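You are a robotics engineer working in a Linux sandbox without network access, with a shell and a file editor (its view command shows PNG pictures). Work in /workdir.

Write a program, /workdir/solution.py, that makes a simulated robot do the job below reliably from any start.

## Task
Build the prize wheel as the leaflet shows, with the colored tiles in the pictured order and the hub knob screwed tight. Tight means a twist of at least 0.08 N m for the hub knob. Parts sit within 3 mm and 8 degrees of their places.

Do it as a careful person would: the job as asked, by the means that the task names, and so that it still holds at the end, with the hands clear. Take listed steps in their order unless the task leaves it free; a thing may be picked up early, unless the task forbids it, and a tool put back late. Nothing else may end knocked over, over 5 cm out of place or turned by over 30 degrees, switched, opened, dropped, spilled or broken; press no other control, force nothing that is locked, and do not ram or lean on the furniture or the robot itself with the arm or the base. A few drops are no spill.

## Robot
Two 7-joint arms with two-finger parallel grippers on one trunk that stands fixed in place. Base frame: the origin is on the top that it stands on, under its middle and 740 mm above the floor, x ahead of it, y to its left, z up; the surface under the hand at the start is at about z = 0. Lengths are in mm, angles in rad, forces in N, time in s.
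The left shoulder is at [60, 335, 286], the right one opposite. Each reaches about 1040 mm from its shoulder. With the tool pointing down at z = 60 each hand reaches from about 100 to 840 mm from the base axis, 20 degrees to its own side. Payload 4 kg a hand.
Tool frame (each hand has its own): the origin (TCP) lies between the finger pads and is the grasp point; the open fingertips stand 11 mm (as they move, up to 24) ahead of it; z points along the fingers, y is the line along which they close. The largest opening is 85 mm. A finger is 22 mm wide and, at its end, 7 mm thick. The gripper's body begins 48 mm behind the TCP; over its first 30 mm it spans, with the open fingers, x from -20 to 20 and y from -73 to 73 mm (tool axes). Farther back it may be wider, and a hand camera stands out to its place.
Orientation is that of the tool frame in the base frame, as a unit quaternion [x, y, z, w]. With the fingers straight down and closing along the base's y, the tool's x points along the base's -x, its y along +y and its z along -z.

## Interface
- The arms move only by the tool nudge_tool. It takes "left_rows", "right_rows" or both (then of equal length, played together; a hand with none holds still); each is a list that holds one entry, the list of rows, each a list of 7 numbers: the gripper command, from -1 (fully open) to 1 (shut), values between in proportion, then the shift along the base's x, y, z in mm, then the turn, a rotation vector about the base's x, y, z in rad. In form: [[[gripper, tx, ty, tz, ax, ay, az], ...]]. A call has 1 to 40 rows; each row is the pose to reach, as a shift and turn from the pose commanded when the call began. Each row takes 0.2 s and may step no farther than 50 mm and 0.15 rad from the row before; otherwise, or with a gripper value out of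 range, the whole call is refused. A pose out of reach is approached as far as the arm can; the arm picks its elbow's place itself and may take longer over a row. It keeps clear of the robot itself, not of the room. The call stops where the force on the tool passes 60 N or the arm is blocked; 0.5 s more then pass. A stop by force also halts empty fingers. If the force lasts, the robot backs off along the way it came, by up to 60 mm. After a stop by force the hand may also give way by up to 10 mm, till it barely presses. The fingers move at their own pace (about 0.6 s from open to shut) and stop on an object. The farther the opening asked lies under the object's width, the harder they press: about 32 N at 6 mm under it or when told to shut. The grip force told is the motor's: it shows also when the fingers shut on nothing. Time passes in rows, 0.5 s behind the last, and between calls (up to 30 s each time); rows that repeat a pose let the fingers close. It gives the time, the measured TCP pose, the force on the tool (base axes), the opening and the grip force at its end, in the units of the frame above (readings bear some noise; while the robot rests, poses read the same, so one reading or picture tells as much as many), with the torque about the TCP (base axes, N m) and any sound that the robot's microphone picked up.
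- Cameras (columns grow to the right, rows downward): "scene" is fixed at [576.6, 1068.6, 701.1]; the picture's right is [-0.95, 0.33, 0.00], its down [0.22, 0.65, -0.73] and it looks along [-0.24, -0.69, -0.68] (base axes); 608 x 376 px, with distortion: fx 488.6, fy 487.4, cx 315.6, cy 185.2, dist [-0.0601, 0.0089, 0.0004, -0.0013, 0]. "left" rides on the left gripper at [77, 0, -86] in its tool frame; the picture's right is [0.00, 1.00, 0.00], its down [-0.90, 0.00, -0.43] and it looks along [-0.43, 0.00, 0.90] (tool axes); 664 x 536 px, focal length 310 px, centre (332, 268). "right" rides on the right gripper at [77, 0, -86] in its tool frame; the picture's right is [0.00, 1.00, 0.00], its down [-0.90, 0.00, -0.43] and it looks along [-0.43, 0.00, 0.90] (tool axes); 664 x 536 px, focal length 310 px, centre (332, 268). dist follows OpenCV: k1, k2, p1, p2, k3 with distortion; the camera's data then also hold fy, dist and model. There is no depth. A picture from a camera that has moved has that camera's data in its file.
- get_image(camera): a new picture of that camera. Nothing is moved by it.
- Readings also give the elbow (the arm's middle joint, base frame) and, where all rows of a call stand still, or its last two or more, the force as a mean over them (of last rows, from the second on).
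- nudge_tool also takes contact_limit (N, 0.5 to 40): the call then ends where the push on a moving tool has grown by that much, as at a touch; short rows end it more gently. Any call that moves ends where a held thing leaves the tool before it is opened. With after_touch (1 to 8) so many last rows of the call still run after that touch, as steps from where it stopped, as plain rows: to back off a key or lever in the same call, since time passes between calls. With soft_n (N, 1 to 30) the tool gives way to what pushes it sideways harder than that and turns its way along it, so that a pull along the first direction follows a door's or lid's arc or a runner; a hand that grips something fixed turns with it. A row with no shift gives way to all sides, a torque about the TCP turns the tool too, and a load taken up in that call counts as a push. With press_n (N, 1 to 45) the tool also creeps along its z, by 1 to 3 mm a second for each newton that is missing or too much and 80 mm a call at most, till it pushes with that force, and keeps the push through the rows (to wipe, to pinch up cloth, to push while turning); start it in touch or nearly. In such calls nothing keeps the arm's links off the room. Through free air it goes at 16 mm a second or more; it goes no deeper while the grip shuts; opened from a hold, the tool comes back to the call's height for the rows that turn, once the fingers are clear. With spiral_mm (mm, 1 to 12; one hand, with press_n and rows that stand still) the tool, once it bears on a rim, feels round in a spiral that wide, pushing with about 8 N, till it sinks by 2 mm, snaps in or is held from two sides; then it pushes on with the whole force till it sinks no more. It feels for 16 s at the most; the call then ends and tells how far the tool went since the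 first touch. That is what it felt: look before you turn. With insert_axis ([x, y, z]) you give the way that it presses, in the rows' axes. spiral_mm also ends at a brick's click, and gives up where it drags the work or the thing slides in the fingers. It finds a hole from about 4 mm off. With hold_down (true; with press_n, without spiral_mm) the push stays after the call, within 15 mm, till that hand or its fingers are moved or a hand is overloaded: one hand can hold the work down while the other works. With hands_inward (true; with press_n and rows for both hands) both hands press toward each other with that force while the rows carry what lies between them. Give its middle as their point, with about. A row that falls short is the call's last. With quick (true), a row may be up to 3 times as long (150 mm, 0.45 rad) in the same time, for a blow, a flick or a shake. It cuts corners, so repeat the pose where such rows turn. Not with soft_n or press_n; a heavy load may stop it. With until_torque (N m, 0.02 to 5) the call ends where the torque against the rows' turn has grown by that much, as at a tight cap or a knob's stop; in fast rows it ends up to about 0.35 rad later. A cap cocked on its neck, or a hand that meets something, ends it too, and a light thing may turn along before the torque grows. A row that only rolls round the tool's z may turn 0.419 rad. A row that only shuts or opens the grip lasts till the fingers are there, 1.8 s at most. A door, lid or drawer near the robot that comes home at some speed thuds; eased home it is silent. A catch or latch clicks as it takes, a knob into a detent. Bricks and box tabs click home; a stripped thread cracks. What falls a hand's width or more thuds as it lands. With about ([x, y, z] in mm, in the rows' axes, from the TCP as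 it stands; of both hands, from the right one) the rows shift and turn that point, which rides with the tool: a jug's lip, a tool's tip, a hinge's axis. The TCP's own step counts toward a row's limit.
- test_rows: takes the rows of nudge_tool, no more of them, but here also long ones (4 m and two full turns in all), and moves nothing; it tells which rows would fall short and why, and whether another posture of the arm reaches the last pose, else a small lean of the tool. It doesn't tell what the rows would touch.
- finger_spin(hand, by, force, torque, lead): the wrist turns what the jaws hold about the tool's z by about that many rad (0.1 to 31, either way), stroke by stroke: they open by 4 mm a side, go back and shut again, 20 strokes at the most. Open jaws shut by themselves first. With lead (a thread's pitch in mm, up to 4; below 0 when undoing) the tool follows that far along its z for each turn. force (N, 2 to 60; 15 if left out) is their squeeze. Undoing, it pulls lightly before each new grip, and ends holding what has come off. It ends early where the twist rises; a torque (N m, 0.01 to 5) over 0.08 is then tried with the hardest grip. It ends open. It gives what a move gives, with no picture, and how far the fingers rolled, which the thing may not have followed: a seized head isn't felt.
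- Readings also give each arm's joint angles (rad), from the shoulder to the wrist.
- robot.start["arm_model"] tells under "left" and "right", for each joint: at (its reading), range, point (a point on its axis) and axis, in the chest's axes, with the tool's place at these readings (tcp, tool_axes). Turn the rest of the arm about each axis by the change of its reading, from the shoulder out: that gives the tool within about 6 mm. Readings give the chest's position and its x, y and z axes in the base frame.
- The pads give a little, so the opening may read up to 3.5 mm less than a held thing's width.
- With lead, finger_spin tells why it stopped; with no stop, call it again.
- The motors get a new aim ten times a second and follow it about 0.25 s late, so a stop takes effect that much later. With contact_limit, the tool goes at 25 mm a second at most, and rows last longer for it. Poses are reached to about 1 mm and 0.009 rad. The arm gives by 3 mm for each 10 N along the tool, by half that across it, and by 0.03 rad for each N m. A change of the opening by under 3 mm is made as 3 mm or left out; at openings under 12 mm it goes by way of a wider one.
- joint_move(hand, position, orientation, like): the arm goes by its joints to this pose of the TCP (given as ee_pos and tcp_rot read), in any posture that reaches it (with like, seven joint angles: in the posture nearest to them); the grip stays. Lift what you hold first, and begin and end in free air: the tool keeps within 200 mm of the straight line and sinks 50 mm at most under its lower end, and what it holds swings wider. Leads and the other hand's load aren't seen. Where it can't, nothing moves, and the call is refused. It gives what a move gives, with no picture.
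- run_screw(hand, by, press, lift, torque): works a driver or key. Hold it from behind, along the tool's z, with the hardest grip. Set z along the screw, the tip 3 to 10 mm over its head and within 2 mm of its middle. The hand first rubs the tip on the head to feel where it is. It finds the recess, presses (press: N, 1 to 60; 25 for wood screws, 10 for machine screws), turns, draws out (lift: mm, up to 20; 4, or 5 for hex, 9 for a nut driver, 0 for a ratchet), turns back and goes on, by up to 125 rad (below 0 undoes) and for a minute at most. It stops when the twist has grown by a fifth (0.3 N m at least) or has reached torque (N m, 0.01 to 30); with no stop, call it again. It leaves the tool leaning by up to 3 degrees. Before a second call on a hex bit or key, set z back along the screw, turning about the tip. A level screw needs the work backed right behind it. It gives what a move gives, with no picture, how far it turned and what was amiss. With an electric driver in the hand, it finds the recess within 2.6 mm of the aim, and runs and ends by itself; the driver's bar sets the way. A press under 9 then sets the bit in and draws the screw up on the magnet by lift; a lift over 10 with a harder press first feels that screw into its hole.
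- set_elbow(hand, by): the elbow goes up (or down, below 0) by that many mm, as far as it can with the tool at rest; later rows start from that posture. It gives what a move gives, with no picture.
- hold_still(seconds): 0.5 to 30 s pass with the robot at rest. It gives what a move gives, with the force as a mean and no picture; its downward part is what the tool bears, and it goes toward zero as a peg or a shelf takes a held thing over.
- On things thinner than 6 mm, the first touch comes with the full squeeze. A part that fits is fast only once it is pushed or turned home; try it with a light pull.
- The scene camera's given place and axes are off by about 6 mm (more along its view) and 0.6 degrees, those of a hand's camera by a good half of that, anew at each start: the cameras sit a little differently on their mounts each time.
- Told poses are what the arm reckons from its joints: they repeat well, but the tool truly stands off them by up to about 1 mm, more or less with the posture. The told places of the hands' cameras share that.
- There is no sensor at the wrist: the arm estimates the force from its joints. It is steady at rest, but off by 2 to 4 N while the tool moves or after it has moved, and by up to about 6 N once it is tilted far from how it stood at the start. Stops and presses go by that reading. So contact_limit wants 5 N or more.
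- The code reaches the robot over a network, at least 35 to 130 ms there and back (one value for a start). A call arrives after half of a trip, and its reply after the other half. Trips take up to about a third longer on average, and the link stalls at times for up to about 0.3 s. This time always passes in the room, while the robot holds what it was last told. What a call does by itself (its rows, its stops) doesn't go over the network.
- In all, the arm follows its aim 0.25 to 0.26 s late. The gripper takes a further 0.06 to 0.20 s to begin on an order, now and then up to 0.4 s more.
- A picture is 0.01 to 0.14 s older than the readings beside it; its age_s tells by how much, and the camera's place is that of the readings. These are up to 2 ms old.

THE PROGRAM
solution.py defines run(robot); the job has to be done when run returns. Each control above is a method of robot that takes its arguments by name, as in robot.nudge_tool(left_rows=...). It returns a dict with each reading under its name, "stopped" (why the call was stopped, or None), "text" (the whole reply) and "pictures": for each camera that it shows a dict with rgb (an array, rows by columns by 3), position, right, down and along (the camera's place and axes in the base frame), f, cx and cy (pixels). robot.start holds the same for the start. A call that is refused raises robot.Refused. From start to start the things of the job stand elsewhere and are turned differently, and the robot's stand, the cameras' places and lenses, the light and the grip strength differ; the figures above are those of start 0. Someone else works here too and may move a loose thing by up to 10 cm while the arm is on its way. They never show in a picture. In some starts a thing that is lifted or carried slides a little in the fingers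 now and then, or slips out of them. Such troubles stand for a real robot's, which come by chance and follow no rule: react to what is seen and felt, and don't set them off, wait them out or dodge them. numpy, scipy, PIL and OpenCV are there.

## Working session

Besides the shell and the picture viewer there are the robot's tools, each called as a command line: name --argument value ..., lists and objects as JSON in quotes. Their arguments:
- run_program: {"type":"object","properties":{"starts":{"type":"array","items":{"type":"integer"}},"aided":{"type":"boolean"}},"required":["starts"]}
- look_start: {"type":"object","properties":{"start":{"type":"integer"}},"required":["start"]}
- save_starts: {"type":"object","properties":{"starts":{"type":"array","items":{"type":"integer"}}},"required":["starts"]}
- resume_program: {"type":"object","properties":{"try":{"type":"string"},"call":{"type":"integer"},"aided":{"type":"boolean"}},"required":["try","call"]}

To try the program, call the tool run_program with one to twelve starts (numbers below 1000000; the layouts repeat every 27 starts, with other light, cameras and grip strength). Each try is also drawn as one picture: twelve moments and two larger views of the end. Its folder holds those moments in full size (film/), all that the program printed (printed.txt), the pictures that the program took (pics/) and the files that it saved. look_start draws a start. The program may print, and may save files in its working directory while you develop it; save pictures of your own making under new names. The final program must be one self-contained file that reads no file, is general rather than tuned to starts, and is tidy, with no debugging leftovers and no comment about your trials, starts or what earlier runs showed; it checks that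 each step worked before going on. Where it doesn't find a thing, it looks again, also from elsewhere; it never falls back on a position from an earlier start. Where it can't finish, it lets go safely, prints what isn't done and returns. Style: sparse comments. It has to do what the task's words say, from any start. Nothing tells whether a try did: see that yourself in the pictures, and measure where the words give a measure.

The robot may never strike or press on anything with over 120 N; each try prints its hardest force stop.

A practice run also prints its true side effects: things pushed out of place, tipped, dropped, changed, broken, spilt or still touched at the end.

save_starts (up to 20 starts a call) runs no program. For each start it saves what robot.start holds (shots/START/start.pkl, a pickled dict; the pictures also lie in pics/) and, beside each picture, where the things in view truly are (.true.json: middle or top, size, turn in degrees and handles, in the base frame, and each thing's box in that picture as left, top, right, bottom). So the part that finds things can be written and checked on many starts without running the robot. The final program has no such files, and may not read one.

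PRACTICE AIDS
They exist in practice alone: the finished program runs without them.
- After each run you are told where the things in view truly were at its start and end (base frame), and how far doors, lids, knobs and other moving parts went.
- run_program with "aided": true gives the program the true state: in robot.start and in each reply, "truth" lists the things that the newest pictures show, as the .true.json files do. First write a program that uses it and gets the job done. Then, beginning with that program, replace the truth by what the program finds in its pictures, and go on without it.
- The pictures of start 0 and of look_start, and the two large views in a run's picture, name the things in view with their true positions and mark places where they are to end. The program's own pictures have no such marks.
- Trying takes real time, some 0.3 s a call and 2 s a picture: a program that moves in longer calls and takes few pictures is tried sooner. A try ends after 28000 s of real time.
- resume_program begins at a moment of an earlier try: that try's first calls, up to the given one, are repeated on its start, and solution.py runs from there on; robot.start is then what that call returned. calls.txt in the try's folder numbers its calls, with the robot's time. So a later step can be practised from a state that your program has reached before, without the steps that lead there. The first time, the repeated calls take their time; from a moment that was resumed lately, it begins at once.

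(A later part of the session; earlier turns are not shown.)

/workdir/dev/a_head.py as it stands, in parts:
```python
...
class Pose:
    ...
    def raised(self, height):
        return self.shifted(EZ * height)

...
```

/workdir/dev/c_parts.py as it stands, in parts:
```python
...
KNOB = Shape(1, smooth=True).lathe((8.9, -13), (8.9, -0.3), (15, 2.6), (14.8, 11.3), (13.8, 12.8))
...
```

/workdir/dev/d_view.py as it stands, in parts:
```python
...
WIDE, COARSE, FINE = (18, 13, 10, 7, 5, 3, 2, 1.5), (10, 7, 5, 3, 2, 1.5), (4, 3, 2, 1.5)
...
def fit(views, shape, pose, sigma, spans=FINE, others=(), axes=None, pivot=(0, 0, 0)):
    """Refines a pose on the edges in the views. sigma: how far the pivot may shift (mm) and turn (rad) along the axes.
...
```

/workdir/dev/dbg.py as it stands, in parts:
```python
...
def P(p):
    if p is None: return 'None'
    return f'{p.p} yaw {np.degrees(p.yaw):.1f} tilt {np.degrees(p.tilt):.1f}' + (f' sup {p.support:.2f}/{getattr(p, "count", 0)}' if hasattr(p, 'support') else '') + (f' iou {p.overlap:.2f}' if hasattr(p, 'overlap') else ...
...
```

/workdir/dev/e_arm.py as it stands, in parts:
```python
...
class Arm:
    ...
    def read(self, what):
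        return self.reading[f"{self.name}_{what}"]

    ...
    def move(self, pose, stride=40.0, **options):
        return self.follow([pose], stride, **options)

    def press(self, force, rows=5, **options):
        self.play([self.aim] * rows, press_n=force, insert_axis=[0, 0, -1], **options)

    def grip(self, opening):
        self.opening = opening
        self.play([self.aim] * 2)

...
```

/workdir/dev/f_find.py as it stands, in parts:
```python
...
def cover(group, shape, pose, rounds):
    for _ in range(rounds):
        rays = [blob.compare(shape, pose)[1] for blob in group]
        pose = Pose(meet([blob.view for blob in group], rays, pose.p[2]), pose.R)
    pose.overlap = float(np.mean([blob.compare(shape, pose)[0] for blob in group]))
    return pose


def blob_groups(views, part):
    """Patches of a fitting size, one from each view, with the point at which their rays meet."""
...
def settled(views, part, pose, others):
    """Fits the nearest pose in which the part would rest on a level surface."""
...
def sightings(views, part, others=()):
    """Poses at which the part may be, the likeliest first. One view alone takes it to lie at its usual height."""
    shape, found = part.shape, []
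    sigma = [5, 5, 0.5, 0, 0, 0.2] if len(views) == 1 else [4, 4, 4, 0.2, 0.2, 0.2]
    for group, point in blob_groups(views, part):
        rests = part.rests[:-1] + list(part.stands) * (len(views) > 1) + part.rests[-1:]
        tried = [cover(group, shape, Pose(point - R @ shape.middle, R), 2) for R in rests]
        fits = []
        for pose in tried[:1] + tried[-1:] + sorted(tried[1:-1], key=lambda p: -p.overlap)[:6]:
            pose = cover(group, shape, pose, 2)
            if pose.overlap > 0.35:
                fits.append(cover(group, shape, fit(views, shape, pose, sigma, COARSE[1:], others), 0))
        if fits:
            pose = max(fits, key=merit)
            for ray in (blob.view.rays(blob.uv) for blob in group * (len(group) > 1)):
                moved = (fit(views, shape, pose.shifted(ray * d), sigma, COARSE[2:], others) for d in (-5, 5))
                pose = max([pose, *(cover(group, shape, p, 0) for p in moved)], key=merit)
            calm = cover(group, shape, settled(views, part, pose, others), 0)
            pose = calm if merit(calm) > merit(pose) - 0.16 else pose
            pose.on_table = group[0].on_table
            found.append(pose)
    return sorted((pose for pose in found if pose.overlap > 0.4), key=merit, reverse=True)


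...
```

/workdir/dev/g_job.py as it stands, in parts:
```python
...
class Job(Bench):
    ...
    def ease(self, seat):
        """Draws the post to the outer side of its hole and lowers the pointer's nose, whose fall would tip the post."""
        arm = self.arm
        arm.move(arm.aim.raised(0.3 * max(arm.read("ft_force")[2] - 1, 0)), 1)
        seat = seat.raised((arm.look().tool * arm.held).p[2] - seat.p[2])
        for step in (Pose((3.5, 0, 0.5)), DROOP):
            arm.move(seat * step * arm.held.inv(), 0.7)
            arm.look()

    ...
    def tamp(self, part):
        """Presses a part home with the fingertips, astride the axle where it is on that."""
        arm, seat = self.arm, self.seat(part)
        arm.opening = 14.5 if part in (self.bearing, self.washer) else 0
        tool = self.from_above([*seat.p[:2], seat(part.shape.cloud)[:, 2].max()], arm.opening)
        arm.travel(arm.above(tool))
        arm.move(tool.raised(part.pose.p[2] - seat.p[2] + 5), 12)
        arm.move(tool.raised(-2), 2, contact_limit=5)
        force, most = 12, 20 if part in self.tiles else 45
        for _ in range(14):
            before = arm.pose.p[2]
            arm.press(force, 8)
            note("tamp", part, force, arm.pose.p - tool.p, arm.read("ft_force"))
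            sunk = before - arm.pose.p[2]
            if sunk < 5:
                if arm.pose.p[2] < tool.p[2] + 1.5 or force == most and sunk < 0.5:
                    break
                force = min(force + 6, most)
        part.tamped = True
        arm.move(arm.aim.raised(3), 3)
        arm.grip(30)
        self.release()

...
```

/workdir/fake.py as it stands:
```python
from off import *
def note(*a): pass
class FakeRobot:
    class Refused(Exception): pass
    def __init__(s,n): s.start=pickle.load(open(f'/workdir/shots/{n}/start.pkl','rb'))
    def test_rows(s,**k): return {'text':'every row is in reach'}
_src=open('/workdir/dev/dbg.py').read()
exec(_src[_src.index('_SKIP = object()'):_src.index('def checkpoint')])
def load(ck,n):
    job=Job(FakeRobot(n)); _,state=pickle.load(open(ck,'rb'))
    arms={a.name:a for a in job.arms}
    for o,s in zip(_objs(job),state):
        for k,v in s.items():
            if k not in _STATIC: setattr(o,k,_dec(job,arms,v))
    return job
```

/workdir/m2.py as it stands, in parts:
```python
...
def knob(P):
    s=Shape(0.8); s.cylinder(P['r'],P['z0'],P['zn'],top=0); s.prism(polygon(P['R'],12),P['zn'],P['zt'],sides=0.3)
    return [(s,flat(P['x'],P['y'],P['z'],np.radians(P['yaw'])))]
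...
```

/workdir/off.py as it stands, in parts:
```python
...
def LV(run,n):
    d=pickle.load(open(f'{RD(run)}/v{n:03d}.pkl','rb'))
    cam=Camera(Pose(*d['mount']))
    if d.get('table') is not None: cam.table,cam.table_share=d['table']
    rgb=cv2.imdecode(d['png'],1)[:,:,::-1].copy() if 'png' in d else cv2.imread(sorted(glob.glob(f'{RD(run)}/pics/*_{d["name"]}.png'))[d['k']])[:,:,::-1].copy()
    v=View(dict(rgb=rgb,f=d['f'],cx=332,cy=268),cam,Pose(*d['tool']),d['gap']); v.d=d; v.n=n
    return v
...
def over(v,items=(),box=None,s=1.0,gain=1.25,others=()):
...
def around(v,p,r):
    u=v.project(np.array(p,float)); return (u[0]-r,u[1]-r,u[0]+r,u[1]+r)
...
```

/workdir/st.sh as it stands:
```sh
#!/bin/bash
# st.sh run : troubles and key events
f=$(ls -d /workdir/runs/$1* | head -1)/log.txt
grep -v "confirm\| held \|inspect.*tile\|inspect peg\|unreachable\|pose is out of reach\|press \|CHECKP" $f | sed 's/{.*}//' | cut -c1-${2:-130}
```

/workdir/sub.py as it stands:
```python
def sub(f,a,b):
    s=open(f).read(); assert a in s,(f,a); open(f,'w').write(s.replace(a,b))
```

```bash
cd /workdir && sed -n 28,52p runs/054_start175/log.txt | cut -c1-200; echo; grep -h "knob" runs/054_start167/log.txt | head -4 | cut -c1-150; echo; grep -h " tamp bearing" runs/054*/log.txt runs/048*/log.txt | cut -c1-100; cat > t1.py <<'E'
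from off import *
ims=[]
for n in (158,159,160,161):
    v=LV('054_start167',n); th={t[0]:Pose(t[1],t[2]) for t in v.d['things']}
    ims.append(cv2.resize(over(v,[(KNOB,th['knob'])],around(v,(335,564,25),70),2.5),(350,350)))
cv2.imwrite('v/a.png',np.hstack(ims))
E
python3 t1.py
```

```text
[136 v25] touch bearing [ 0.59 -0.14 42.01] [1.0, -0.1, -1.5]
[138 v25] press bearing 7 [ 1.19 -0.14 41.21] [0.6, -1.1, 5.8]
[138 v26] held bearing 0.69 0.76 [-0.12 -0.01  0.06] [ 0.   -0.98 -0.  ] [-0.    0.01 -0.  ]
[138 v26] in bearing True [ 0.57 -0.27 41.26] yaw -0.0 tilt 0.2
[145 v28] confirm foot [392.78 378.27  -0.99] yaw -136.9 tilt 0.1 sup 0.89/756 0.90
[145 v28] inspect bearing 0.80 1.00 [ 0.46  0.21 41.12] 0.17
[153 v28] tamp bearing 12 [ 1.02 -0.57 39.81] [-3.5, 0.5, 11.6]
[156 v28] tamp bearing 18 [ 1.12 -0.57 39.71] [-4.7, 0.4, 16.6]
[158 v28] tamp bearing 24 [ 0.82 -0.47 38.01] [-6.2, 0.1, 23.9]
[160 v28] tamp bearing 30 [ 1.22 -0.17 29.81] [-5.6, 0.2, 25.6]
[162 v28] tamp bearing 30 [ 1.22 -0.17 22.01] [-4.7, -0.3, 25.6]
[165 v28] tamp bearing 30 [ 1.02  0.03 14.71] [-3.6, -0.8, 24.8]
[167 v28] tamp bearing 30 [ 1.02 -0.17  7.21] [-4.0, -1.1, 25.2]
[169 v28] tamp bearing 30 [ 1.02 -0.07  0.41] [-5.1, -1.7, 27.4]
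[171 v28] tamp bearing 30 [1.02 0.03 0.41] [-5.7, -1.7, 30.0]
[173 v28]     left nudge_tool {} F [0.1, 0.1, 1.0] gap 14.40 ['stopped in row 2 (left hand): the force on the tool passed its limit at 60 N (the readings are from after the stop); the commanded pose i
[179 v30] confirm foot [392.96 378.58  -0.93] yaw -136.9 tilt 0.1 sup 0.86/762 0.87
[179 v30] inspect bearing 0.86 1.00 [0.6  0.16 1.06] 0.18
[179 v30] CHECKPOINT 105 wheel
[179 v30] plan wheel 0.24 [ 0.    0.   36.23] yaw 120.0 tilt 180.0 34
[182 v31] confirm wheel [577.96 526.21  -0.64] yaw -136.6 tilt 0.1 sup 0.96/701 0.96
[184 v32] confirm wheel [577.85 526.34  -0.59] yaw -136.6 tilt 0.1 sup 0.93/1324 0.90
[188 v33] taken wheel [577.9  526.33  -0.56] yaw -136.2 tilt 0.1 sup 0.88/425 [-0.07 -0.09 -0.02]
[193 v34] held wheel 0.58 0.86 [-0.1   0.04 -0.04] [-0.01 -0.05 -6.82] [-0.01 -0.05 -0.06]
[197 v35] held wheel 0.88 0.88 [ 0.   -0.01  0.01] [-0.01  0.    0.  ] [-0.01  0.01  0.  ]

[99 v10] recognise knob True [335.37 564.13  33.77] yaw 132.2 tilt 180.0
[767 v159] CHECKPOINT 586 knob
[767 v159] plan knob 27.16 [-11.5    6.64 -22.94] yaw 150.0 tilt 60.0 17.80
[777 v160] confirm knob [335.55 564.03  34.54] yaw 132.2 tilt 180.0 sup 0.64/171 0.64

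[182 v30] tamp bearing 12 [ 0.22 -0.18 39.48] [-1.7, 1.6, 11.9]
[184 v30] tamp bearing 18 [ 0.62 -0.38 33.88] [-3.6, 1.8, 14.3]
[186 v30] tamp bearing 18 [ 0.32 -0.38 27.48] [-1.9, 1.5, 13.8]
[188 v30] tamp bearing 18 [ 0.52 -0.38 21.98] [-1.1, 1.4, 15.6]
[191 v30] tamp bearing 18 [ 0.42 -0.18 17.68] [-1.1, -0.1, 15.5]
[193 v30] tamp bearing 24 [ 0.42 -0.18  4.68] [-2.5, 2.5, 15.1]
[195 v30] tamp bearing 24 [ 0.42 -0.68  0.48] [-1.9, 1.7, 22.3]
[176 v28] tamp bearing 12 [ 0.63  0.14 40.15] [-1.6, -0.3, 10.7]
[178 v28] tamp bearing 18 [ 0.73  0.24 39.95] [-3.4, -0.4, 20.1]
[180 v28] tamp bearing 24 [ 0.73  0.24 38.05] [-4.4, 0.8, 22.8]
[182 v28] tamp bearing 30 [ 0.93  0.04 28.35] [-4.2, 1.2, 22.9]
[184 v28] tamp bearing 30 [ 1.33  0.04 17.65] [-2.4, 0.8, 24.1]
[186 v28] tamp bearing 30 [1.03 0.04 8.05] [-1.5, 0.0, 22.3]
[189 v28] tamp bearing 30 [1.13 0.04 0.85] [-3.5, 1.3, 29.1]
[191 v28] tamp bearing 30 [1.13 0.04 0.75] [-3.5, 1.1, 29.4]
[193 v28] tamp bearing 12 [-0.1   0.1  38.92] [-2.4, 0.1, 10.5]
[196 v28] tamp bearing 18 [ 0.1   0.2  33.22] [-3.8, 0.7, 15.1]
[198 v28] tamp bearing 18 [ 0.6   0.   28.62] [-2.6, -0.6, 15.2]
[200 v28] tamp bearing 24 [ 0.9   0.2  14.02] [-3.3, 0.1, 13.7]
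[202 v28] tamp bearing 24 [1.   0.1  0.72] [-3.7, -1.6, 21.3]
[204 v28] tamp bearing 24 [1.   0.1  0.62] [-4.1, -1.6, 24.0]
[223 v33] tamp bearing 12 [ 1.41  0.12 39.82] [-1.4, -0.9, 12.0]
[225 v33] tamp bearing 18 [ 1.51  0.22 39.72] [-2.3, -1.1, 17.1]
[227 v33] tamp bearing 24 [ 1.71 -0.08 38.02] [-3.5, -0.7, 23.2]
[230 v33] tamp bearing 30 [ 1.41 -0.18 36.32] [-4.8, -1.8, 29.4]
[232 v33] tamp bearing 36 [ 1.21 -0.28 25.02] [-5.2, -1.7, 30.6]
[234 v33] tamp bearing 36 [ 1.31  0.12 15.72] [-4.0, -2.7, 31.3]
[236 v33] tamp bearing 36 [ 1.71 -0.18  9.22] [-4.4, -2.2, 29.6]
[238 v33] tamp bearing 36 [1.41 0.02 0.32] [-5.5, -1.4, 35.7]
[241 v33] tamp bearing 36 [1.41 0.02 0.32] [-5.3, -1.3, 35.7]
[206 v30] tamp bearing 12 [ 0.86  0.74 40.3 ] [-1.7, 0.8, 11.5]
[208 v30] tamp bearing 18 [ 0.96  0.64 40.1 ] [-3.1, 0.8, 18.7]
[210 v30] tamp bearing 24 [ 1.26  0.64 38.  ] [-4.8, 0.7, 23.4]
[212 v30] tamp bearing 30 [ 1.76  0.94 27.  ] [-4.7, 1.7, 23.5]
[214 v30] tamp bearing 30 [ 1.86  0.64 15.1 ] [-4.9, 3.0, 23.3]
[216 v30] tamp bearing 30 [1.56 0.84 3.8 ] [-3.7, 1.7, 23.4]
[218 v30] tamp bearing 30 [1.86 0.74 0.8 ] [-4.8, 2.6, 31.5]
[204 v30] tamp bearing 12 [ 0.13 -0.14 40.66] [-3.0, 0.0, 11.3]
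[207 v30] tamp bearing 18 [ 0.13 -0.24 40.26] [-3.2, 0.1, 17.3]
[209 v30] tamp bearing 24 [ 0.33 -0.14 38.36] [-4.4, 0.0, 24.0]
[212 v30] tamp bearing 30 [ 2.23 -0.44 30.66] [-2.0, -1.2, 22.6]
[214 v30] tamp bearing 30 [ 2.13 -0.54 24.06] [-1.2, -1.3, 26.4]
[216 v30] tamp bearing 30 [ 2.23 -0.44 18.76] [-1.6, -0.6, 25.6]
[218 v30] tamp bearing 30 [ 2.13 -0.44 10.86] [-1.1, -0.7, 25.4]
[221 v30] tamp bearing 30 [ 2.23 -0.64  4.16] [-2.9, -0.2, 26.3]
[223 v30] tamp bearing 30 [ 2.23 -0.64  0.96] [-1.7, 0.7, 29.0]
[186 v28] tamp bearing 12 [-0.49  0.23 39.76] [-3.2, -1.3, 10.5]
[188 v28] tamp bearing 18 [-0.29  0.13 38.86] [-4.7, -1.0, 17.9]
[190 v28] tamp bearing 24 [-0.19  0.23 34.46] [-5.3, -1.1, 21.3]
[192 v28] tamp bearing 30 [-0.29 -0.07 20.26] [-4.1, -3.2, 21.4]
[194 v28] tamp bearing 30 [-0.09  0.03  6.86] [-2.7, -1.9, 22.6]
[197 v28] tamp bearing 30 [ 1.61 -0.07  0.36] [-2.4, -1.9, 30.5]
[199 v28] tamp bearing 30 [1.31 0.03 0.46] [-2.5, -1.2, 28.4]
[153 v28] tamp bearing 12 [ 1.02 -0.57 39.81] [-3.5, 0.5, 11.6]
[156 v28] tamp bearing 18 [ 1.12 -0.57 39.71] [-4.7, 0.4, 16.6]
[158 v28] tamp bearing 24 [ 0.82 -0.47 38.01] [-6.2, 0.1, 23.9]
[160 v28] tamp bearing 30 [ 1.22 -0.17 29.81] [-5.6, 0.2, 25.6]
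[162 v28] tamp bearing 30 [ 1.22 -0.17 22.01] [-4.7, -0.3, 25.6]
[165 v28] tamp bearing 30 [ 1.02  0.03 14.71] [-3.6, -0.8, 24.8]
[167 v28] tamp bearing 30 [ 1.02 -0.17  7.21] [-4.0, -1.1, 25.2]
[169 v28] tamp bearing 30 [ 1.02 -0.07  0.41] [-5.1, -1.7, 27.4]
[171 v28] tamp bearing 30 [1.02 0.03 0.41] [-5.7, -1.7, 30.0]
[180 v30] tamp bearing 12 [-0.15 -0.47 41.27] [-3.9, -0.7, 12.1]
[182 v30] tamp bearing 18 [-0.25 -0.17 40.17] [-5.9, 0.0, 19.4]
[184 v30] tamp bearing 24 [-0.25 -0.07 39.97] [-7.0, 0.0, 24.0]
[186 v30] tamp bearing 30 [ 1.15  0.23 35.27] [-6.6, -1.3, 28.0]
[188 v30] tamp bearing 36 [ 1.15  0.23 34.97] [-8.2, -1.4, 35.4]
[190 v30] tamp bearing 42 [ 1.35  0.43 10.37] [-4.3, 1.7, 27.3]
[193 v30] tamp bearing 42 [1.55 0.53 0.67] [-9.2, -0.2, 41.9]
[195 v30] tamp bearing 42 [1.55 0.43 0.67] [-9.2, -0.3, 41.9]
[171 v27] tamp bearing 12 [ 0.29 -0.04 40.05] [-2.7, 0.5, 12.6]
[173 v27] tamp bearing 18 [ 0.49 -0.04 39.25] [-3.9, 0.3, 17.2]
[176 v27] tamp bearing 24 [ 0.49 -0.04 36.15] [-3.5, 0.2, 22.3]
[178 v27] tamp bearing 30 [ 0.49 -0.04 22.25] [-4.7, 2.0, 22.5]
[180 v27] tamp bearing 30 [ 0.69 -0.14  8.45] [-2.5, 1.1, 20.0]
[182 v27] tamp bearing 30 [ 0.49 -0.14  0.35] [-5.8, 0.1, 31.0]
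[184 v27] tamp bearing 30 [ 0.59 -0.14  0.45] [-6.0, -0.5, 28.0]
[178 v32] tamp bearing 12 [ 0.46 -0.16 39.94] [-1.2, 1.1, 10.2]
[180 v32] tamp bearing 18 [ 0.26 -0.26 37.84] [-2.7, 0.8, 17.4]
[182 v32] tamp bearing 24 [ 0.26 -0.16 30.84] [-2.5, 1.6, 19.0]
[184 v32] tamp bearing 24 [ 0.46  0.14 23.34] [-4.4, 0.8, 20.1]
[186 v32] tamp bearing 24 [ 0.46 -0.16 16.14] [-4.0, 1.4, 19.4]
[188 v32] tamp bearing 24 [0.36 0.04 9.04] [-5.2, 0.2, 19.7]
[190 v32] tamp bearing 24 [ 0.36 -0.46  1.24] [-3.3, 1.0, 18.6]
[193 v32] tamp bearing 24 [ 0.46 -0.16  0.14] [-3.7, 1.4, 23.2]
[205 v40] tamp bearing 12 [ 1.21 -1.16 38.05] [-2.8, -2.4, 12.3]
[207 v40] tamp bearing 18 [ 1.21 -0.96 30.75] [-2.5, -2.7, 13.6]
[209 v40] tamp bearing 18 [ 1.41 -0.76 22.35] [-3.5, -0.9, 13.1]
[212 v40] tamp bearing 18 [ 1.11 -1.06 14.75] [-3.9, -0.7, 13.8]
[214 v40] tamp bearing 18 [ 1.21 -0.86  6.35] [-4.1, 0.1, 13.0]
[216 v40] tamp bearing 18 [ 1.21 -0.66  0.25] [-4.2, -1.4, 16.8]
[219 v40] tamp bearing 18 [ 2.31 -0.36  0.15] [-2.2, -0.9, 18.1]
[162 v32] tamp bearing 12 [ 0.54  0.34 39.75] [-4.3, 1.5, 12.6]
[164 v32] tamp bearing 18 [ 0.54  0.34 38.25] [-4.3, 1.0, 16.5]
[166 v32] tamp bearing 24 [ 0.54  0.24 32.15] [-3.8, 0.3, 19.9]
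[169 v32] tamp bearing 24 [ 0.44  0.24 24.75] [-3.6, 0.7, 19.4]
[171 v32] tamp bearing 24 [ 0.44  0.34 16.75] [-3.2, -0.2, 19.4]
[173 v32] tamp bearing 24 [0.54 0.14 9.25] [-2.9, -1.6, 19.3]
[175 v32] tamp bearing 24 [0.44 0.24 1.95] [-4.0, -0.1, 19.4]
[177 v32] tamp bearing 24 [0.44 0.14 0.45] [-4.3, -0.2, 23.4]
[139 v29] tamp bearing 12 [ 0.28  0.29 39.33] [-1.2, -0.4, 12.1]
[141 v29] tamp bearing 18 [ 0.48  0.29 39.03] [-2.5, -0.4, 17.1]
[143 v29] tamp bearing 24 [ 0.38  0.19 37.03] [-4.3, 0.3, 23.3]
[145 v29] tamp bearing 30 [ 0.18  0.29 25.73] [-3.3, 0.9, 24.2]
[148 v29] tamp bearing 30 [ 0.58  0.29 14.43] [-3.9, 0.0, 25.0]
[150 v29] tamp bearing 30 [0.18 0.09 6.13] [-2.8, 0.2, 23.6]
[152 v29] tamp bearing 30 [ 0.28  0.39 -0.27] [-4.2, 0.0, 30.5]
[154 v29] tamp bearing 30 [ 0.28  0.39 -0.27] [-3.9, 0.0, 28.2]
[141 v29] tamp bearing 12 [ 1.29  0.32 39.97] [-0.5, -1.0, 10.3]
[143 v29] tamp bearing 18 [ 1.39  0.22 39.87] [-2.1, -1.2, 17.5]
[145 v29] tamp bearing 24 [ 1.39  0.22 38.07] [-3.9, -0.9, 25.3]
[147 v29] tamp bearing 30 [ 1.59  0.12 34.47] [-4.9, -1.1, 29.0]
[150 v29] tamp bearing 36 [ 1.49 -0.08 20.87] [-4.5, -0.9, 27.8]
[152 v29] tamp bearing 36 [ 1.49 -0.08  6.77] [-4.1, -2.0, 29.1]
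[154 v29] tamp bearing 36 [ 1.69 -0.28  0.17] [-6.4, -3.0, 35.2]
[156 v29] tamp bearing 36 [ 1.69 -0.28  0.17] [-6.6, -3.0, 35.5]
[180 v32] tamp bearing 12 [ 1.    0.4  39.21] [-2.2, -0.5, 13.1]
[182 v32] tamp bearing 18 [ 1.1   0.3  35.71] [-2.7, -0.7, 16.8]
[184 v32] tamp bearing 24 [ 1.2   0.6  26.21] [-1.9, -0.6, 16.9]
[186 v32] tamp bearing 24 [ 1.    0.4  16.61] [-0.6, -0.7, 18.8]
[188 v32] tamp bearing 24 [1.3  0.6  6.61] [-2.0, -0.6, 17.8]
[191 v32] tamp bearing 24 [ 1.1   0.5  -0.19] [-1.3, -0.7, 23.7]
[193 v32] tamp bearing 24 [ 1.1   0.5  -0.19] [-1.4, -0.6, 23.7]
[177 v28] tamp bearing 12 [ 0.63  0.21 39.86] [-1.8, -0.9, 11.5]
[179 v28] tamp bearing 18 [ 0.63  0.21 39.66] [-3.1, -0.9, 17.3]
[182 v28] tamp bearing 24 [ 0.73 -0.19 37.36] [-4.5, -1.0, 24.8]
[184 v28] tamp bearing 30 [ 0.63 -0.09 29.46] [-5.1, -0.4, 24.4]
[186 v28] tamp bearing 30 [ 0.73  0.11 21.16] [-5.8, -0.8, 24.5]
[188 v28] tamp bearing 30 [ 0.53 -0.09 12.36] [-5.1, -2.1, 24.2]
[191 v28] tamp bearing 30 [ 0.53 -0.09  3.26] [-4.1, -1.2, 25.2]
[193 v28] tamp bearing 30 [ 0.53 -0.09 -0.14] [-5.3, -1.3, 30.5]
[133 v29] tamp bearing 12 [ 0.72 -0.51 39.85] [-2.4, 0.0, 11.1]
[135 v29] tamp bearing 18 [ 0.82 -0.61 39.65] [-3.8, -0.1, 18.0]
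[137 v29] tamp bearing 24 [ 0.72 -0.31 35.55] [-4.5, 0.6, 20.9]
[140 v29] tamp bearing 30 [ 0.82 -0.31 21.95] [-4.8, 0.2, 22.0]
[142 v29] tamp bearing 30 [ 0.92 -0.21  8.45] [-3.8, 0.6, 22.2]
[144 v29] tamp bearing 30 [ 0.92 -0.21  0.45] [-4.7, 1.2, 29.0]
[146 v29] tamp bearing 30 [ 0.92 -0.21  0.45] [-4.7, 1.2, 29.2]
[140 v29] tamp bearing 12 [ 0.08 -0.55 39.73] [-3.4, -0.7, 13.6]
[142 v29] tamp bearing 18 [ 0.08 -0.45 37.93] [-6.4, -0.1, 18.0]
[145 v29] tamp bearing 24 [ 0.08 -0.45 29.13] [-5.2, 0.2, 19.0]
[147 v29] tamp bearing 24 [-0.02 -0.55 19.73] [-5.1, -0.3, 19.9]
[149 v29] tamp bearing 24 [ 0.18 -0.45 10.93] [-4.9, -0.2, 19.0]
[151 v29] tamp bearing 24 [ 0.08 -0.65  1.33] [-4.0, -1.5, 18.8]
[153 v29] tamp bearing 24 [ 0.28 -0.55  0.23] [-4.6, -1.3, 22.9]
[195 v32] tamp bearing 12 [ 0.25 -0.4  39.27] [0.1, -0.6, 10.2]
[197 v32] tamp bearing 18 [ 0.25 -0.6  37.17] [-1.4, -0.6, 16.8]
[200 v32] tamp bearing 24 [ 0.75 -0.6  27.57] [-1.0, -1.9, 16.8]
[202 v32] tamp bearing 24 [ 0.95 -0.7  17.97] [-0.6, -0.3, 18.5]
[204 v32] tamp bearing 24 [ 0.95 -0.5   8.17] [-1.2, -0.5, 18.0]
[206 v32] tamp bearing 24 [ 0.85 -0.5   0.37] [-2.2, 0.0, 24.2]
[208 v32] tamp bearing 24 [ 0.85 -0.5   0.27] [-1.7, 0.1, 22.0]
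```

View /workdir/v/a.png

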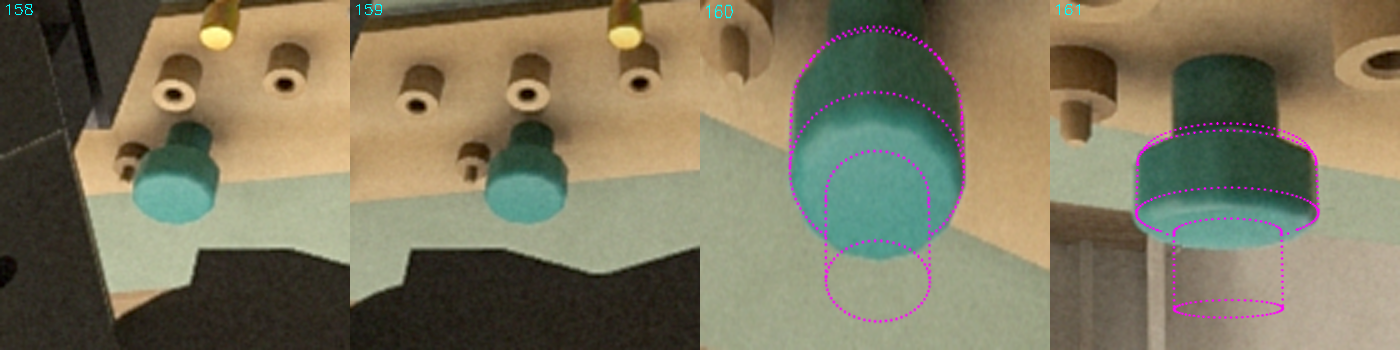

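```bash
cd /workdir && awk '$2>168 && $2<176' runs/054_start175/calls.txt; grep -n "recognise knob\|recognise washer\|recognise bearing" runs/054_start167/log.txt | head -5; cat > t1.py <<'E'
from fake import *
job=load(sorted(glob.glob('runs/054_start167/ck*.pkl'),key=lambda f:int(f.split('ck')[-1][:-4]))[0],27)
vs=[LV('054_start167',n) for n in (9,10)]
others=[(t.shape,t.pose) for t in (job.rack,job.stand)]
part=job.knob; shape=KNOB
print([P(p) for p in sightings(vs,part,others)])
for group,point in blob_groups(vs,part):
    print(point)
    tried=[cover(group,shape,Pose(point-R@shape.middle,R),2) for R in part.rests]
    for pose in tried[:1]+tried[-1:]+sorted(tried[1:-1],key=lambda p:-p.overlap)[:6]:
        pose=cover(group,shape,pose,2)
        f=cover(group,shape,fit(vs,shape,pose,[4,4,4,.2,.2,.2],COARSE[1:],others),0)
        print(P(pose),'->',P(f))
good=Pose((335.2,564,21)); g=fit(vs,KNOB,good,[2,2,2,.01,.01,0],FINE,others); print(P(cover(group,shape,g,0)))
ims=[]
for v in vs:
    b=around(v,(335,564,25),60)
    ims+= [cv2.resize(over(v,[(KNOB,p)],b,3),(350,350)) for p in (job.knob.pose,g)]
cv2.imwrite('v/a.png',np.hstack(ims))
E
python3 t1.py
```

```text
97 169.0 s nudge_tool
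98 171.2 s nudge_tool
99 172.7 s nudge_tool
100 174.1 s nudge_tool
6:[99 v10] recognise washer True [390.24 627.4   16.98] yaw 45.1 tilt 0.0
7:[99 v10] recognise bearing True [443.27 680.96  11.15] yaw 45.1 tilt 0.0
8:[99 v10] recognise knob True [335.37 564.13  33.77] yaw 132.2 tilt 180.0
306:[791 v163] recognise knob True [335.27 563.89  21.09] yaw -127.7 tilt 0.0
['[335.37 564.13  33.77] yaw 119.7 tilt 180.0 sup 0.84/261 iou 0.90']
[334.35 564.38  27.07]
[335.49 564.18  21.22] yaw 0.0 tilt 0.0 iou 0.94 -> [335.7  564.02  20.86] yaw 0.0 tilt 3.0 sup 0.91/309 iou 0.94
[335.57 564.17  30.9 ] yaw 180.0 tilt 180.0 iou 0.92 -> [335.09 565.77  32.93] yaw -179.5 tilt 164.2 sup 0.85/265 iou 0.94
[336.94 561.98  20.38] yaw 120.0 tilt 22.5 iou 0.94 -> [336.37 561.67  20.99] yaw 120.1 tilt 24.8 sup 0.88/287 iou 0.94
[334.5  566.09  32.16] yaw 120.0 tilt 157.5 iou 0.93 -> [334.82 565.77  32.95] yaw 119.9 tilt 163.4 sup 0.91/264 iou 0.94
[334.41 562.13  20.88] yaw 60.0 tilt 22.5 iou 0.93 -> [334.5  562.24  21.01] yaw 60.0 tilt 21.1 sup 0.80/307 iou 0.93
[337.94 564.17  21.73] yaw 180.0 tilt 22.5 iou 0.91 -> [336.65 563.65  20.63] yaw 179.4 tilt 9.6 sup 0.90/286 iou 0.94
[333.78 564.27  30.61] yaw 180.0 tilt 157.5 iou 0.91 -> [333.95 565.7   32.71] yaw 179.0 tilt 159.4 sup 0.75/260 iou 0.94
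[336.65 565.83  31.61] yaw 60.0 tilt 157.5 iou 0.91 -> [335.38 565.72  32.99] yaw 60.7 tilt 165.2 sup 0.81/257 iou 0.94
[335.44 564.11  21.01] yaw 0.0 tilt 0.4 sup 0.95/297 iou 0.94
```

View /workdir/v/a.png

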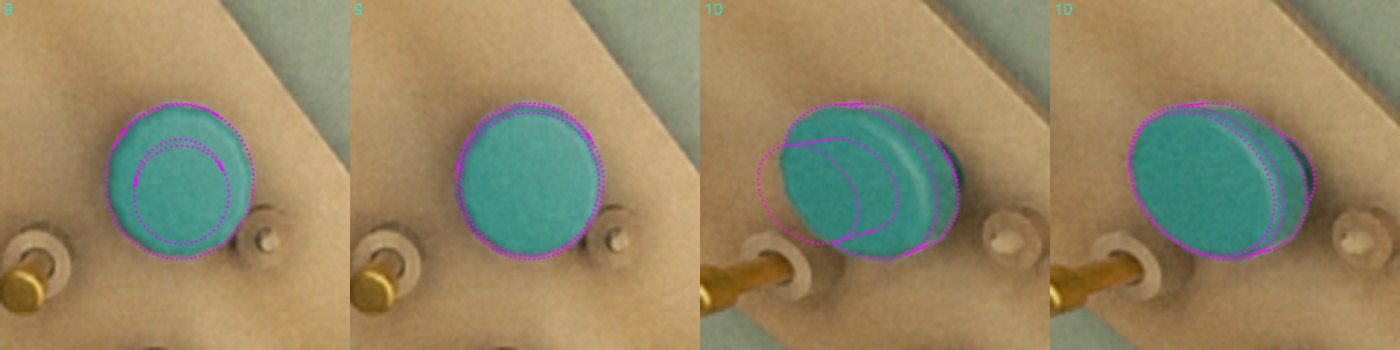

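```bash
cd /workdir && python3 - <<'E'
from sub import sub
sub('dev/f_find.py','''            calm = cover(group, shape, settled(views, part, pose, others), 0)
''','''            rivals = [pose, *sorted(fits, key=merit)[-3:-1]]
            calm = max((cover(group, shape, settled(views, part, p, others), 0) for p in rivals), key=merit)
''')
sub('dev/e_arm.py','''    def grip(self, opening):''','''    def relax(self, beyond=0.0):
        """Rises by as much as the arm gave under a press."""
        self.move(self.aim.raised(0.3 * max(self.read("ft_force")[2] - 1, 0) + beyond), 6)

    def grip(self, opening):''')
sub('dev/g_job.py','''        arm.move(arm.aim.raised(0.3 * max(arm.read("ft_force")[2] - 1, 0)), 1)
''','''        arm.relax()
''')
sub('dev/g_job.py','''        arm.move(arm.aim.raised(3), 3)
        arm.grip(30)''','''        arm.relax(3)
        arm.grip(30)''')
E
python3 t1.py | head -1
cat > dev/z1.py <<'E'
_SEED = None
def _which(part): return part.name in ("knob", "post", "pointer")
E
./mk.sh dbg.py z1.py drop.py; : > resume.txt; for r in 054_start162 054_start168 048_start158 054_start177; do n=$(grep "CHECKPOINT.*knob" runs/$r/log.txt | head -1 | awk '{print $4}'); echo /workdir/runs/$r/ck$n.pkl >> resume.txt; done; cat resume.txt
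```

```text
['[335.42 564.14  21.04] yaw 0.0 tilt 0.0 sup 0.97/292 iou 0.94']
/workdir/runs/054_start162/ck480.pkl
/workdir/runs/054_start168/ck482.pkl
/workdir/runs/048_start158/ck466.pkl
/workdir/runs/054_start177/ck486.pkl
```

resume_program --try "054_start162" --call 480

```text
start 162: the program ran to its end; ended at 859 s after 160 calls; force stops 0; side effects: none; picture: runs/055_start162/film.png
truly, at the start (base frame, mm): prize wheel foot middle [359.0, 322.0, 36.0], turned -147.0 degrees; ball bearing middle [427.0, 662.0, 19.0], turned -135.0 degrees; wooden wheel middle [587.0, 496.0, 16.0], turned -135.0 degrees; prize tile middle [274.0, 154.0, 7.0], turned -134.0 degrees; brass peg middle [470.0, 647.0, 27.0], turned -135.0 degrees; prize tile middle [144.0, 273.0, 7.0], turned -152.0 degrees; brass peg middle [442.0, 619.0, 27.0], turned -135.0 degrees; prize tile middle [103.0, 104.0, 7.0], turned -122.0 degrees; brass peg middle [414.0, 590.0, 27.0], turned -135.0 degrees; prize tile middle [187.0, 53.0, 7.0], turned -113.0 degrees; brass peg middle [385.0, 562.0, 27.0], turned -135.0 degrees; prize tile middle [193.0, 186.0, 7.0], turned -147.0 degrees; brass peg middle [357.0, 534.0, 27.0], turned -135.0 degrees; prize tile middle [28.0, 210.0, 7.0], turned -120.0 degrees; brass peg middle [329.0, 506.0, 27.0], turned -135.0 degrees; nylon washer middle [391.0, 627.0, 17.0], turned -135.0 degrees
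truly, at the end (base frame, mm): prize wheel foot middle [357.0, 323.0, 36.0], turned -147.0 degrees; wooden wheel middle [387.0, 342.0, 41.0], turned -145.0 degrees; prize tile middle [361.0, 288.0, 37.0], turned -25.0 degrees; prize tile middle [420.0, 293.0, 37.0], turned 34.0 degrees; brass peg middle [380.0, 434.0, 49.0], turned -145.0 degrees; prize tile middle [445.0, 347.0, 36.0], turned 94.0 degrees; brass peg middle [463.0, 394.0, 49.0], turned -175.0 degrees; prize tile middle [412.0, 395.0, 36.0], turned 155.0 degrees; brass peg middle [470.0, 302.0, 49.0], turned -176.0 degrees; prize tile middle [354.0, 390.0, 37.0], turned -146.0 degrees; brass peg middle [394.0, 250.0, 49.0], turned -177.0 degrees; prize tile middle [328.0, 337.0, 37.0], turned -86.0 degrees; brass peg middle [311.0, 289.0, 49.0], turned 154.0 degrees; nylon washer middle [387.0, 342.0, 59.0], turned 154.0 degrees; pointer post middle [281.0, 273.0, 46.0], turned 123.0 degrees; red pointer middle [251.0, 324.0, 6.0], turned -140.0 degrees
Not in place: pointer.
```

resume_program --try "054_start168" --call 482

```text
start 168: the program ran to its end; ended at 1012 s after 240 calls; force stops 0; side effects: none; picture: runs/056_start168/film.png
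truly, at the start (base frame, mm): prize wheel foot middle [384.0, 316.0, 36.0], turned -118.0 degrees; ball bearing middle [435.0, 675.0, 15.0], turned -142.0 degrees; wooden wheel middle [584.0, 500.0, 16.0], turned -135.0 degrees; prize tile middle [294.0, 130.0, 7.0], turned -161.0 degrees; brass peg middle [470.0, 647.0, 27.0], turned -135.0 degrees; prize tile middle [158.0, 252.0, 7.0], turned -134.0 degrees; brass peg middle [442.0, 619.0, 27.0], turned -135.0 degrees; prize tile middle [147.0, 125.0, 7.0], turned -131.0 degrees; brass peg middle [414.0, 590.0, 27.0], turned -135.0 degrees; prize tile middle [216.0, 51.0, 7.0], turned -113.0 degrees; brass peg middle [385.0, 562.0, 27.0], turned -135.0 degrees; prize tile middle [223.0, 203.0, 7.0], turned -125.0 degrees; brass peg middle [357.0, 534.0, 27.0], turned -135.0 degrees; prize tile middle [24.0, 202.0, 7.0], turned -134.0 degrees; brass peg middle [329.0, 506.0, 27.0], turned -135.0 degrees; nylon washer middle [391.0, 627.0, 17.0], turned -135.0 degrees
truly, at the end (base frame, mm): prize wheel foot middle [384.0, 316.0, 36.0], turned -118.0 degrees; wooden wheel middle [400.0, 347.0, 41.0], turned -106.0 degrees; prize tile middle [414.0, 289.0, 37.0], turned 13.0 degrees; brass peg middle [311.0, 325.0, 49.0], turned -166.0 degrees; prize tile middle [457.0, 330.0, 37.0], turned 73.0 degrees; brass peg middle [337.0, 413.0, 49.0], turned 174.0 degrees; prize tile middle [443.0, 387.0, 37.0], turned 134.0 degrees; brass peg middle [426.0, 435.0, 49.0], turned -166.0 degrees; prize tile middle [386.0, 403.0, 37.0], turned -166.0 degrees; brass peg middle [490.0, 369.0, 49.0], turned -166.0 degrees; prize tile middle [344.0, 363.0, 37.0], turned -107.0 degrees; brass peg middle [464.0, 280.0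, 49.0], turned -167.0 degrees; prize tile middle [358.0, 306.0, 37.0], turned -47.0 degrees; brass peg middle [375.0, 258.0, 49.0], turned 162.0 degrees; nylon washer middle [400.0, 347.0, 59.0], turned 171.0 degrees; pointer post middle [342.0, 234.0, 46.0], turned 153.0 degrees
The prize wheel is built.
```

resume_program --try "048_start158" --call 466

```text
start 158: the program ran to its end; ended at 883 s after 258 calls; force stops 0; side effects: none; picture: runs/057_start158/film.png
truly, at the start (base frame, mm): prize wheel foot middle [396.0, -302.0, 36.0], turned 138.0 degrees; ball bearing middle [733.0, -355.0, 19.0], turned 135.0 degrees; wooden wheel middle [582.0, -496.0, 16.0], turned 140.0 degrees; prize tile middle [204.0, -228.0, 7.0], turned 137.0 degrees; brass peg middle [718.0, -399.0, 27.0], turned 135.0 degrees; prize tile middle [369.0, -40.0, 7.0], turned 135.0 degrees; brass peg middle [690.0, -371.0, 27.0], turned 135.0 degrees; prize tile middle [177.0, -42.0, 7.0], turned 132.0 degrees; prize tile middle [114.0, -94.0, 7.0], turned 149.0 degrees; brass peg middle [633.0, -314.0, 27.0], turned 135.0 degrees; prize tile middle [231.0, -138.0, 7.0], turned 108.0 degrees; brass peg middle [605.0, -286.0, 27.0], turned 135.0 degrees; prize tile middle [263.0, 4.0, 7.0], turned 173.0 degrees; brass peg middle [576.0, -258.0, 27.0], turned 135.0 degrees; nylon washer middle [698.0, -320.0, 17.0], turned 135.0 degrees; pointer post middle [511.0, -160.0, 44.0], turned 135.0 degrees
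truly, at the end (base frame, mm): prize wheel foot middle [395.0, -305.0, 36.0], turned 139.0 degrees; wooden wheel middle [421.0, -328.0, 41.0], turned 138.0 degrees; prize tile middle [363.0, -315.0, 36.0], turned -102.0 degrees; prize tile middle [382.0, -372.0, 37.0], turned -42.0 degrees; brass peg middle [509.0, -298.0, 49.0], turned 116.0 degrees; prize tile middle [441.0, -387.0, 40.0], turned 18.0 degrees; brass peg middle [491.0, -363.0, 47.0], turned -140.0 degrees; prize tile middle [480.0, -340.0, 37.0], turned 78.0 degrees; brass peg middle [394.0, -391.0, 47.0], turned 35.0 degrees; prize tile middle [461.0, -283.0, 36.0], turned 138.0 degrees; brass peg middle [333.0, -357.0, 49.0], turned 150.0 degrees; prize tile middle [402.0, -271.0, 36.0], turned -161.0 degrees; brass peg middle [352.0, -266.0, 49.0], turned 131.0 degrees; nylon washer middle [421.0, -327.0, 59.0], turned 158.0 degrees; pointer post middle [326.0, -245.0, 46.0], turned 139.0 degrees; red pointer middle [339.0, -256.0, 79.0], turned 139.0 degrees
The prize wheel is built.
```

```bash
cd /workdir; for r in 055 056 057; do echo "== $r"; ./st.sh $r 110 | grep -v "touch\| in \| taken" | head -45; done
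```

```text
== 055
[0 v0] plan knob 0.26 [ 0.    0.   22.62] yaw 30.0 tilt 180.0 29.60
[691 v3]     left nudge_tool  F [0.2, 0.3, -1.2] gap 44.00 ['heard: thud']
[691 v3] DROPPED knob [386.8 497.4 135.2] yaw 51.3 tilt 179.7
[692 v3] TROUBLE the knob slipped out
[702 v7] recognise knob True [260.   489.41  12.73] yaw 0.0 tilt 0.0
[702 v7] plan knob 4.27 [ 0.    0.   22.62] yaw 30.0 tilt 180.0 29.60
[728 v15] inspect knob 0.87 0.95 [-0.25  0.08  6.84] 0.24
[728 v15] TROUBLE skip screwing
[730 v15] plan post 2.58 [-1.33  0.   32.23] yaw 180.0 tilt 175.0 14
[743 v18]     left nudge_tool  F [-1.5, 1.1, -0.2] gap 27.50 ['heard: thud']
[743 v18] DROPPED post [273.9 357.3 170.1] yaw -11.4 tilt 177.0
[744 v18] TROUBLE the post slipped out
[749 v20] recognise post True [264.61 384.05  39.85] yaw 15.9 tilt 2.6
[749 v20] plan post 2.88 [-2.66  0.   32.06] yaw 180.0 tilt 170.0 14
[779 v28] inspect post 0.93 0.84 [ 0.2   0.1  -0.24] 0.86
[779 v28] plan pointer 9.70 [-9.08  0.   21.47] yaw 180.0 tilt 155.0 24
[793 v31]     left nudge_tool  F [0.6, 3.1, 0.5] gap 38.10 ['heard: thud']
[793 v31] DROPPED pointer [283.4 295.8 127.9] yaw 34.9 tilt 155.0
[795 v31] TROUBLE the pointer slipped out
[800 v33] recognise pointer True [237.91 314.08   5.64] yaw -139.8 tilt 0.0
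[814 v37] recognise pointer True [237.81 314.17   5.59] yaw -139.9 tilt 0.0
[829 v41] recognise pointer True [238.07 314.11   5.85] yaw -139.8 tilt 0.0
[845 v45] recognise pointer True [237.96 314.15   6.03] yaw -139.7 tilt 0.0
[856 v47] GAVE UP pointer
== 056
[0 v0] plan knob 0.18 [ 0.    0.   22.62] yaw -30.0 tilt 180.0 29.60
[716 v3] DROPPED knob [403.1 417.3 136.7] yaw -6.7 tilt 179.7
[718 v3] TROUBLE the knob slipped out
[725 v7] recognise knob True [404.56 470.59  12.79] yaw 82.3 tilt 180.0
[725 v7] plan knob 28.38 [ 13.     7.5  -24.51] yaw 30.0 tilt 45.0 17.80
[798 v13] recognise knob True [506.74 506.83  14.53] yaw -31.1 tilt 96.3
[798 v13] plan knob 12.00 [16.87  0.   11.87] yaw 180.0 tilt 115.0 29.60
[814 v15] TROUBLE the knob is not where it was
[820 v17] recognise knob False [506.38 507.21  14.51] yaw -30.5 tilt 96.2
[825 v19] recognise knob True [415.15 512.27  12.06] yaw 173.8 tilt 64.5
[825 v19] plan knob 8.30 [ 9.25  5.34 19.25] yaw -150.0 tilt 145.0 29.60
[852 v25] recognise knob True [505.68 509.57  12.61] yaw 89.8 tilt 0.0
[852 v25] plan knob 0.02 [ 0.    0.   22.62] yaw -150.0 tilt 180.0 29.60
[878 v33] inspect knob 0.87 0.92 [-0.28 -0.1   6.87] 0.04
[878 v33] TROUBLE skip screwing
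[880 v33] plan post 3.01 [-2.66  0.   32.06] yaw 180.0 tilt 170.0 14
[893 v36]     left nudge_tool  F [-1.7, 2.0, -1.2] gap 27.60 ['heard: thud']
[893 v36] DROPPED post [303.6 373.4 171. ] yaw 11.9 tilt 171.6
[895 v36] TROUBLE the post slipped out
[899 v38] recognise post True [277.21 405.24  39.38] yaw 24.8 tilt 0.0
[899 v38] plan post 1.82 [-1.33  0.   32.23] yaw 180.0 tilt 175.0 14
[926 v46] inspect post 0.90 0.81 [ 0.26 -0.17  0.55] 0.46
[926 v46] plan pointer 10.15 [-9.08  0.   21.47] yaw 180.0 tilt 155.0 24
[940 v49] DROPPED pointer [322.6 297.8 128. ] yaw 57.1 tilt 155.7
[941 v49] TROUBLE the pointer slipped out
[946 v51] recognise pointer True [255.61 356.75   5.54] yaw -104.8 tilt 0.0
[946 v51] plan pointer 14.03 [-2.65  0.   23.9 ] yaw 180.0 tilt 160.0 24
[981 v62] inspect pointer 0.85 0.87 [1.17 2.73 1.48] 6.66
[981 v62] plan pointer 0.20 [ 0.    0.   19.98] yaw 180.0 tilt 180.0 24
[1009 v73] inspect pointer 0.95 0.88 [ 0.21 -0.93  1.05] 4.59
== 057
[0 v0] plan knob 0.11 [ 0.    0.   22.62] yaw 60.0 tilt 180.0 29.60
[624 v3] DROPPED knob [ 562.4 -305.1  136.3] yaw 16.2 tilt 179.7
[625 v3] TROUBLE the knob slipped out
[634 v7] recognise knob True [ 574.49 -522.38   11.69] yaw -35.1 tilt 66.7
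[634 v7] plan knob 9.72 [10.36  5.98 18.26] yaw -150.0 tilt 140.0 29.60
[667 v13] recognise knob True [ 585.87 -490.36   13.06] yaw 60.1 tilt 0.0
[667 v13] plan knob 0.05 [ 0.    0.   22.62] yaw -150.0 tilt 180.0 29.60
[694 v21] inspect knob 0.90 0.95 [0.2  0.28 6.47] 0.19
[694 v21] TROUBLE skip screwing
[696 v21] plan post 0.38 [ 0.    0.   32.29] yaw 180.0 tilt 180.0 14
[707 v24]     right nudge_tool  F [0.2, 1.2, 0.2] gap 27.50 ['heard: thud']
[707 v24] DROPPED post [ 367.3 -226.9  171.4] yaw -43.5 tilt 179.7
[708 v24] TROUBLE the post slipped out
[712 v26] recognise post True [ 419.14 -206.17   39.63] yaw -43.4 tilt 0.0
[712 v26] plan post 0.29 [ 0.    0.   32.29] yaw 180.0 tilt 180.0 14
[739 v34] inspect post 0.93 0.82 [0.11 0.46 0.28] 0.46
[739 v34] plan pointer 0.14 [ 0.    0.   19.98] yaw 180.0 tilt 180.0 24
[751 v37] DROPPED pointer [ 330.4 -245.8  128.9] yaw -42.7 tilt 179.9
[752 v37] TROUBLE the pointer slipped out
[756 v39] recognise pointer False [ 330.6 -245.8    6. ] yaw 0.0 tilt 0.0
[764 v41] recognise pointer True [ 386.82 -205.44    5.91] yaw 81.8 tilt 0.0
[764 v41] plan pointer 3.56 [ 3.47  0.   21.68] yaw 180.0 tilt 170.0 24
[817 v62] TROUBLE the pointer does not go in
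[845 v71] recognise pointer True [ 273.71 -114.49    5.89] yaw 90.1 tilt 0.0
[845 v71] plan pointer 3.53 [ 1.74  0.   21.91] yaw 180.0 tilt 175.0 24
[879 v82] inspect pointer 0.91 0.90 [0.58 0.07 1.68] 2.62
```

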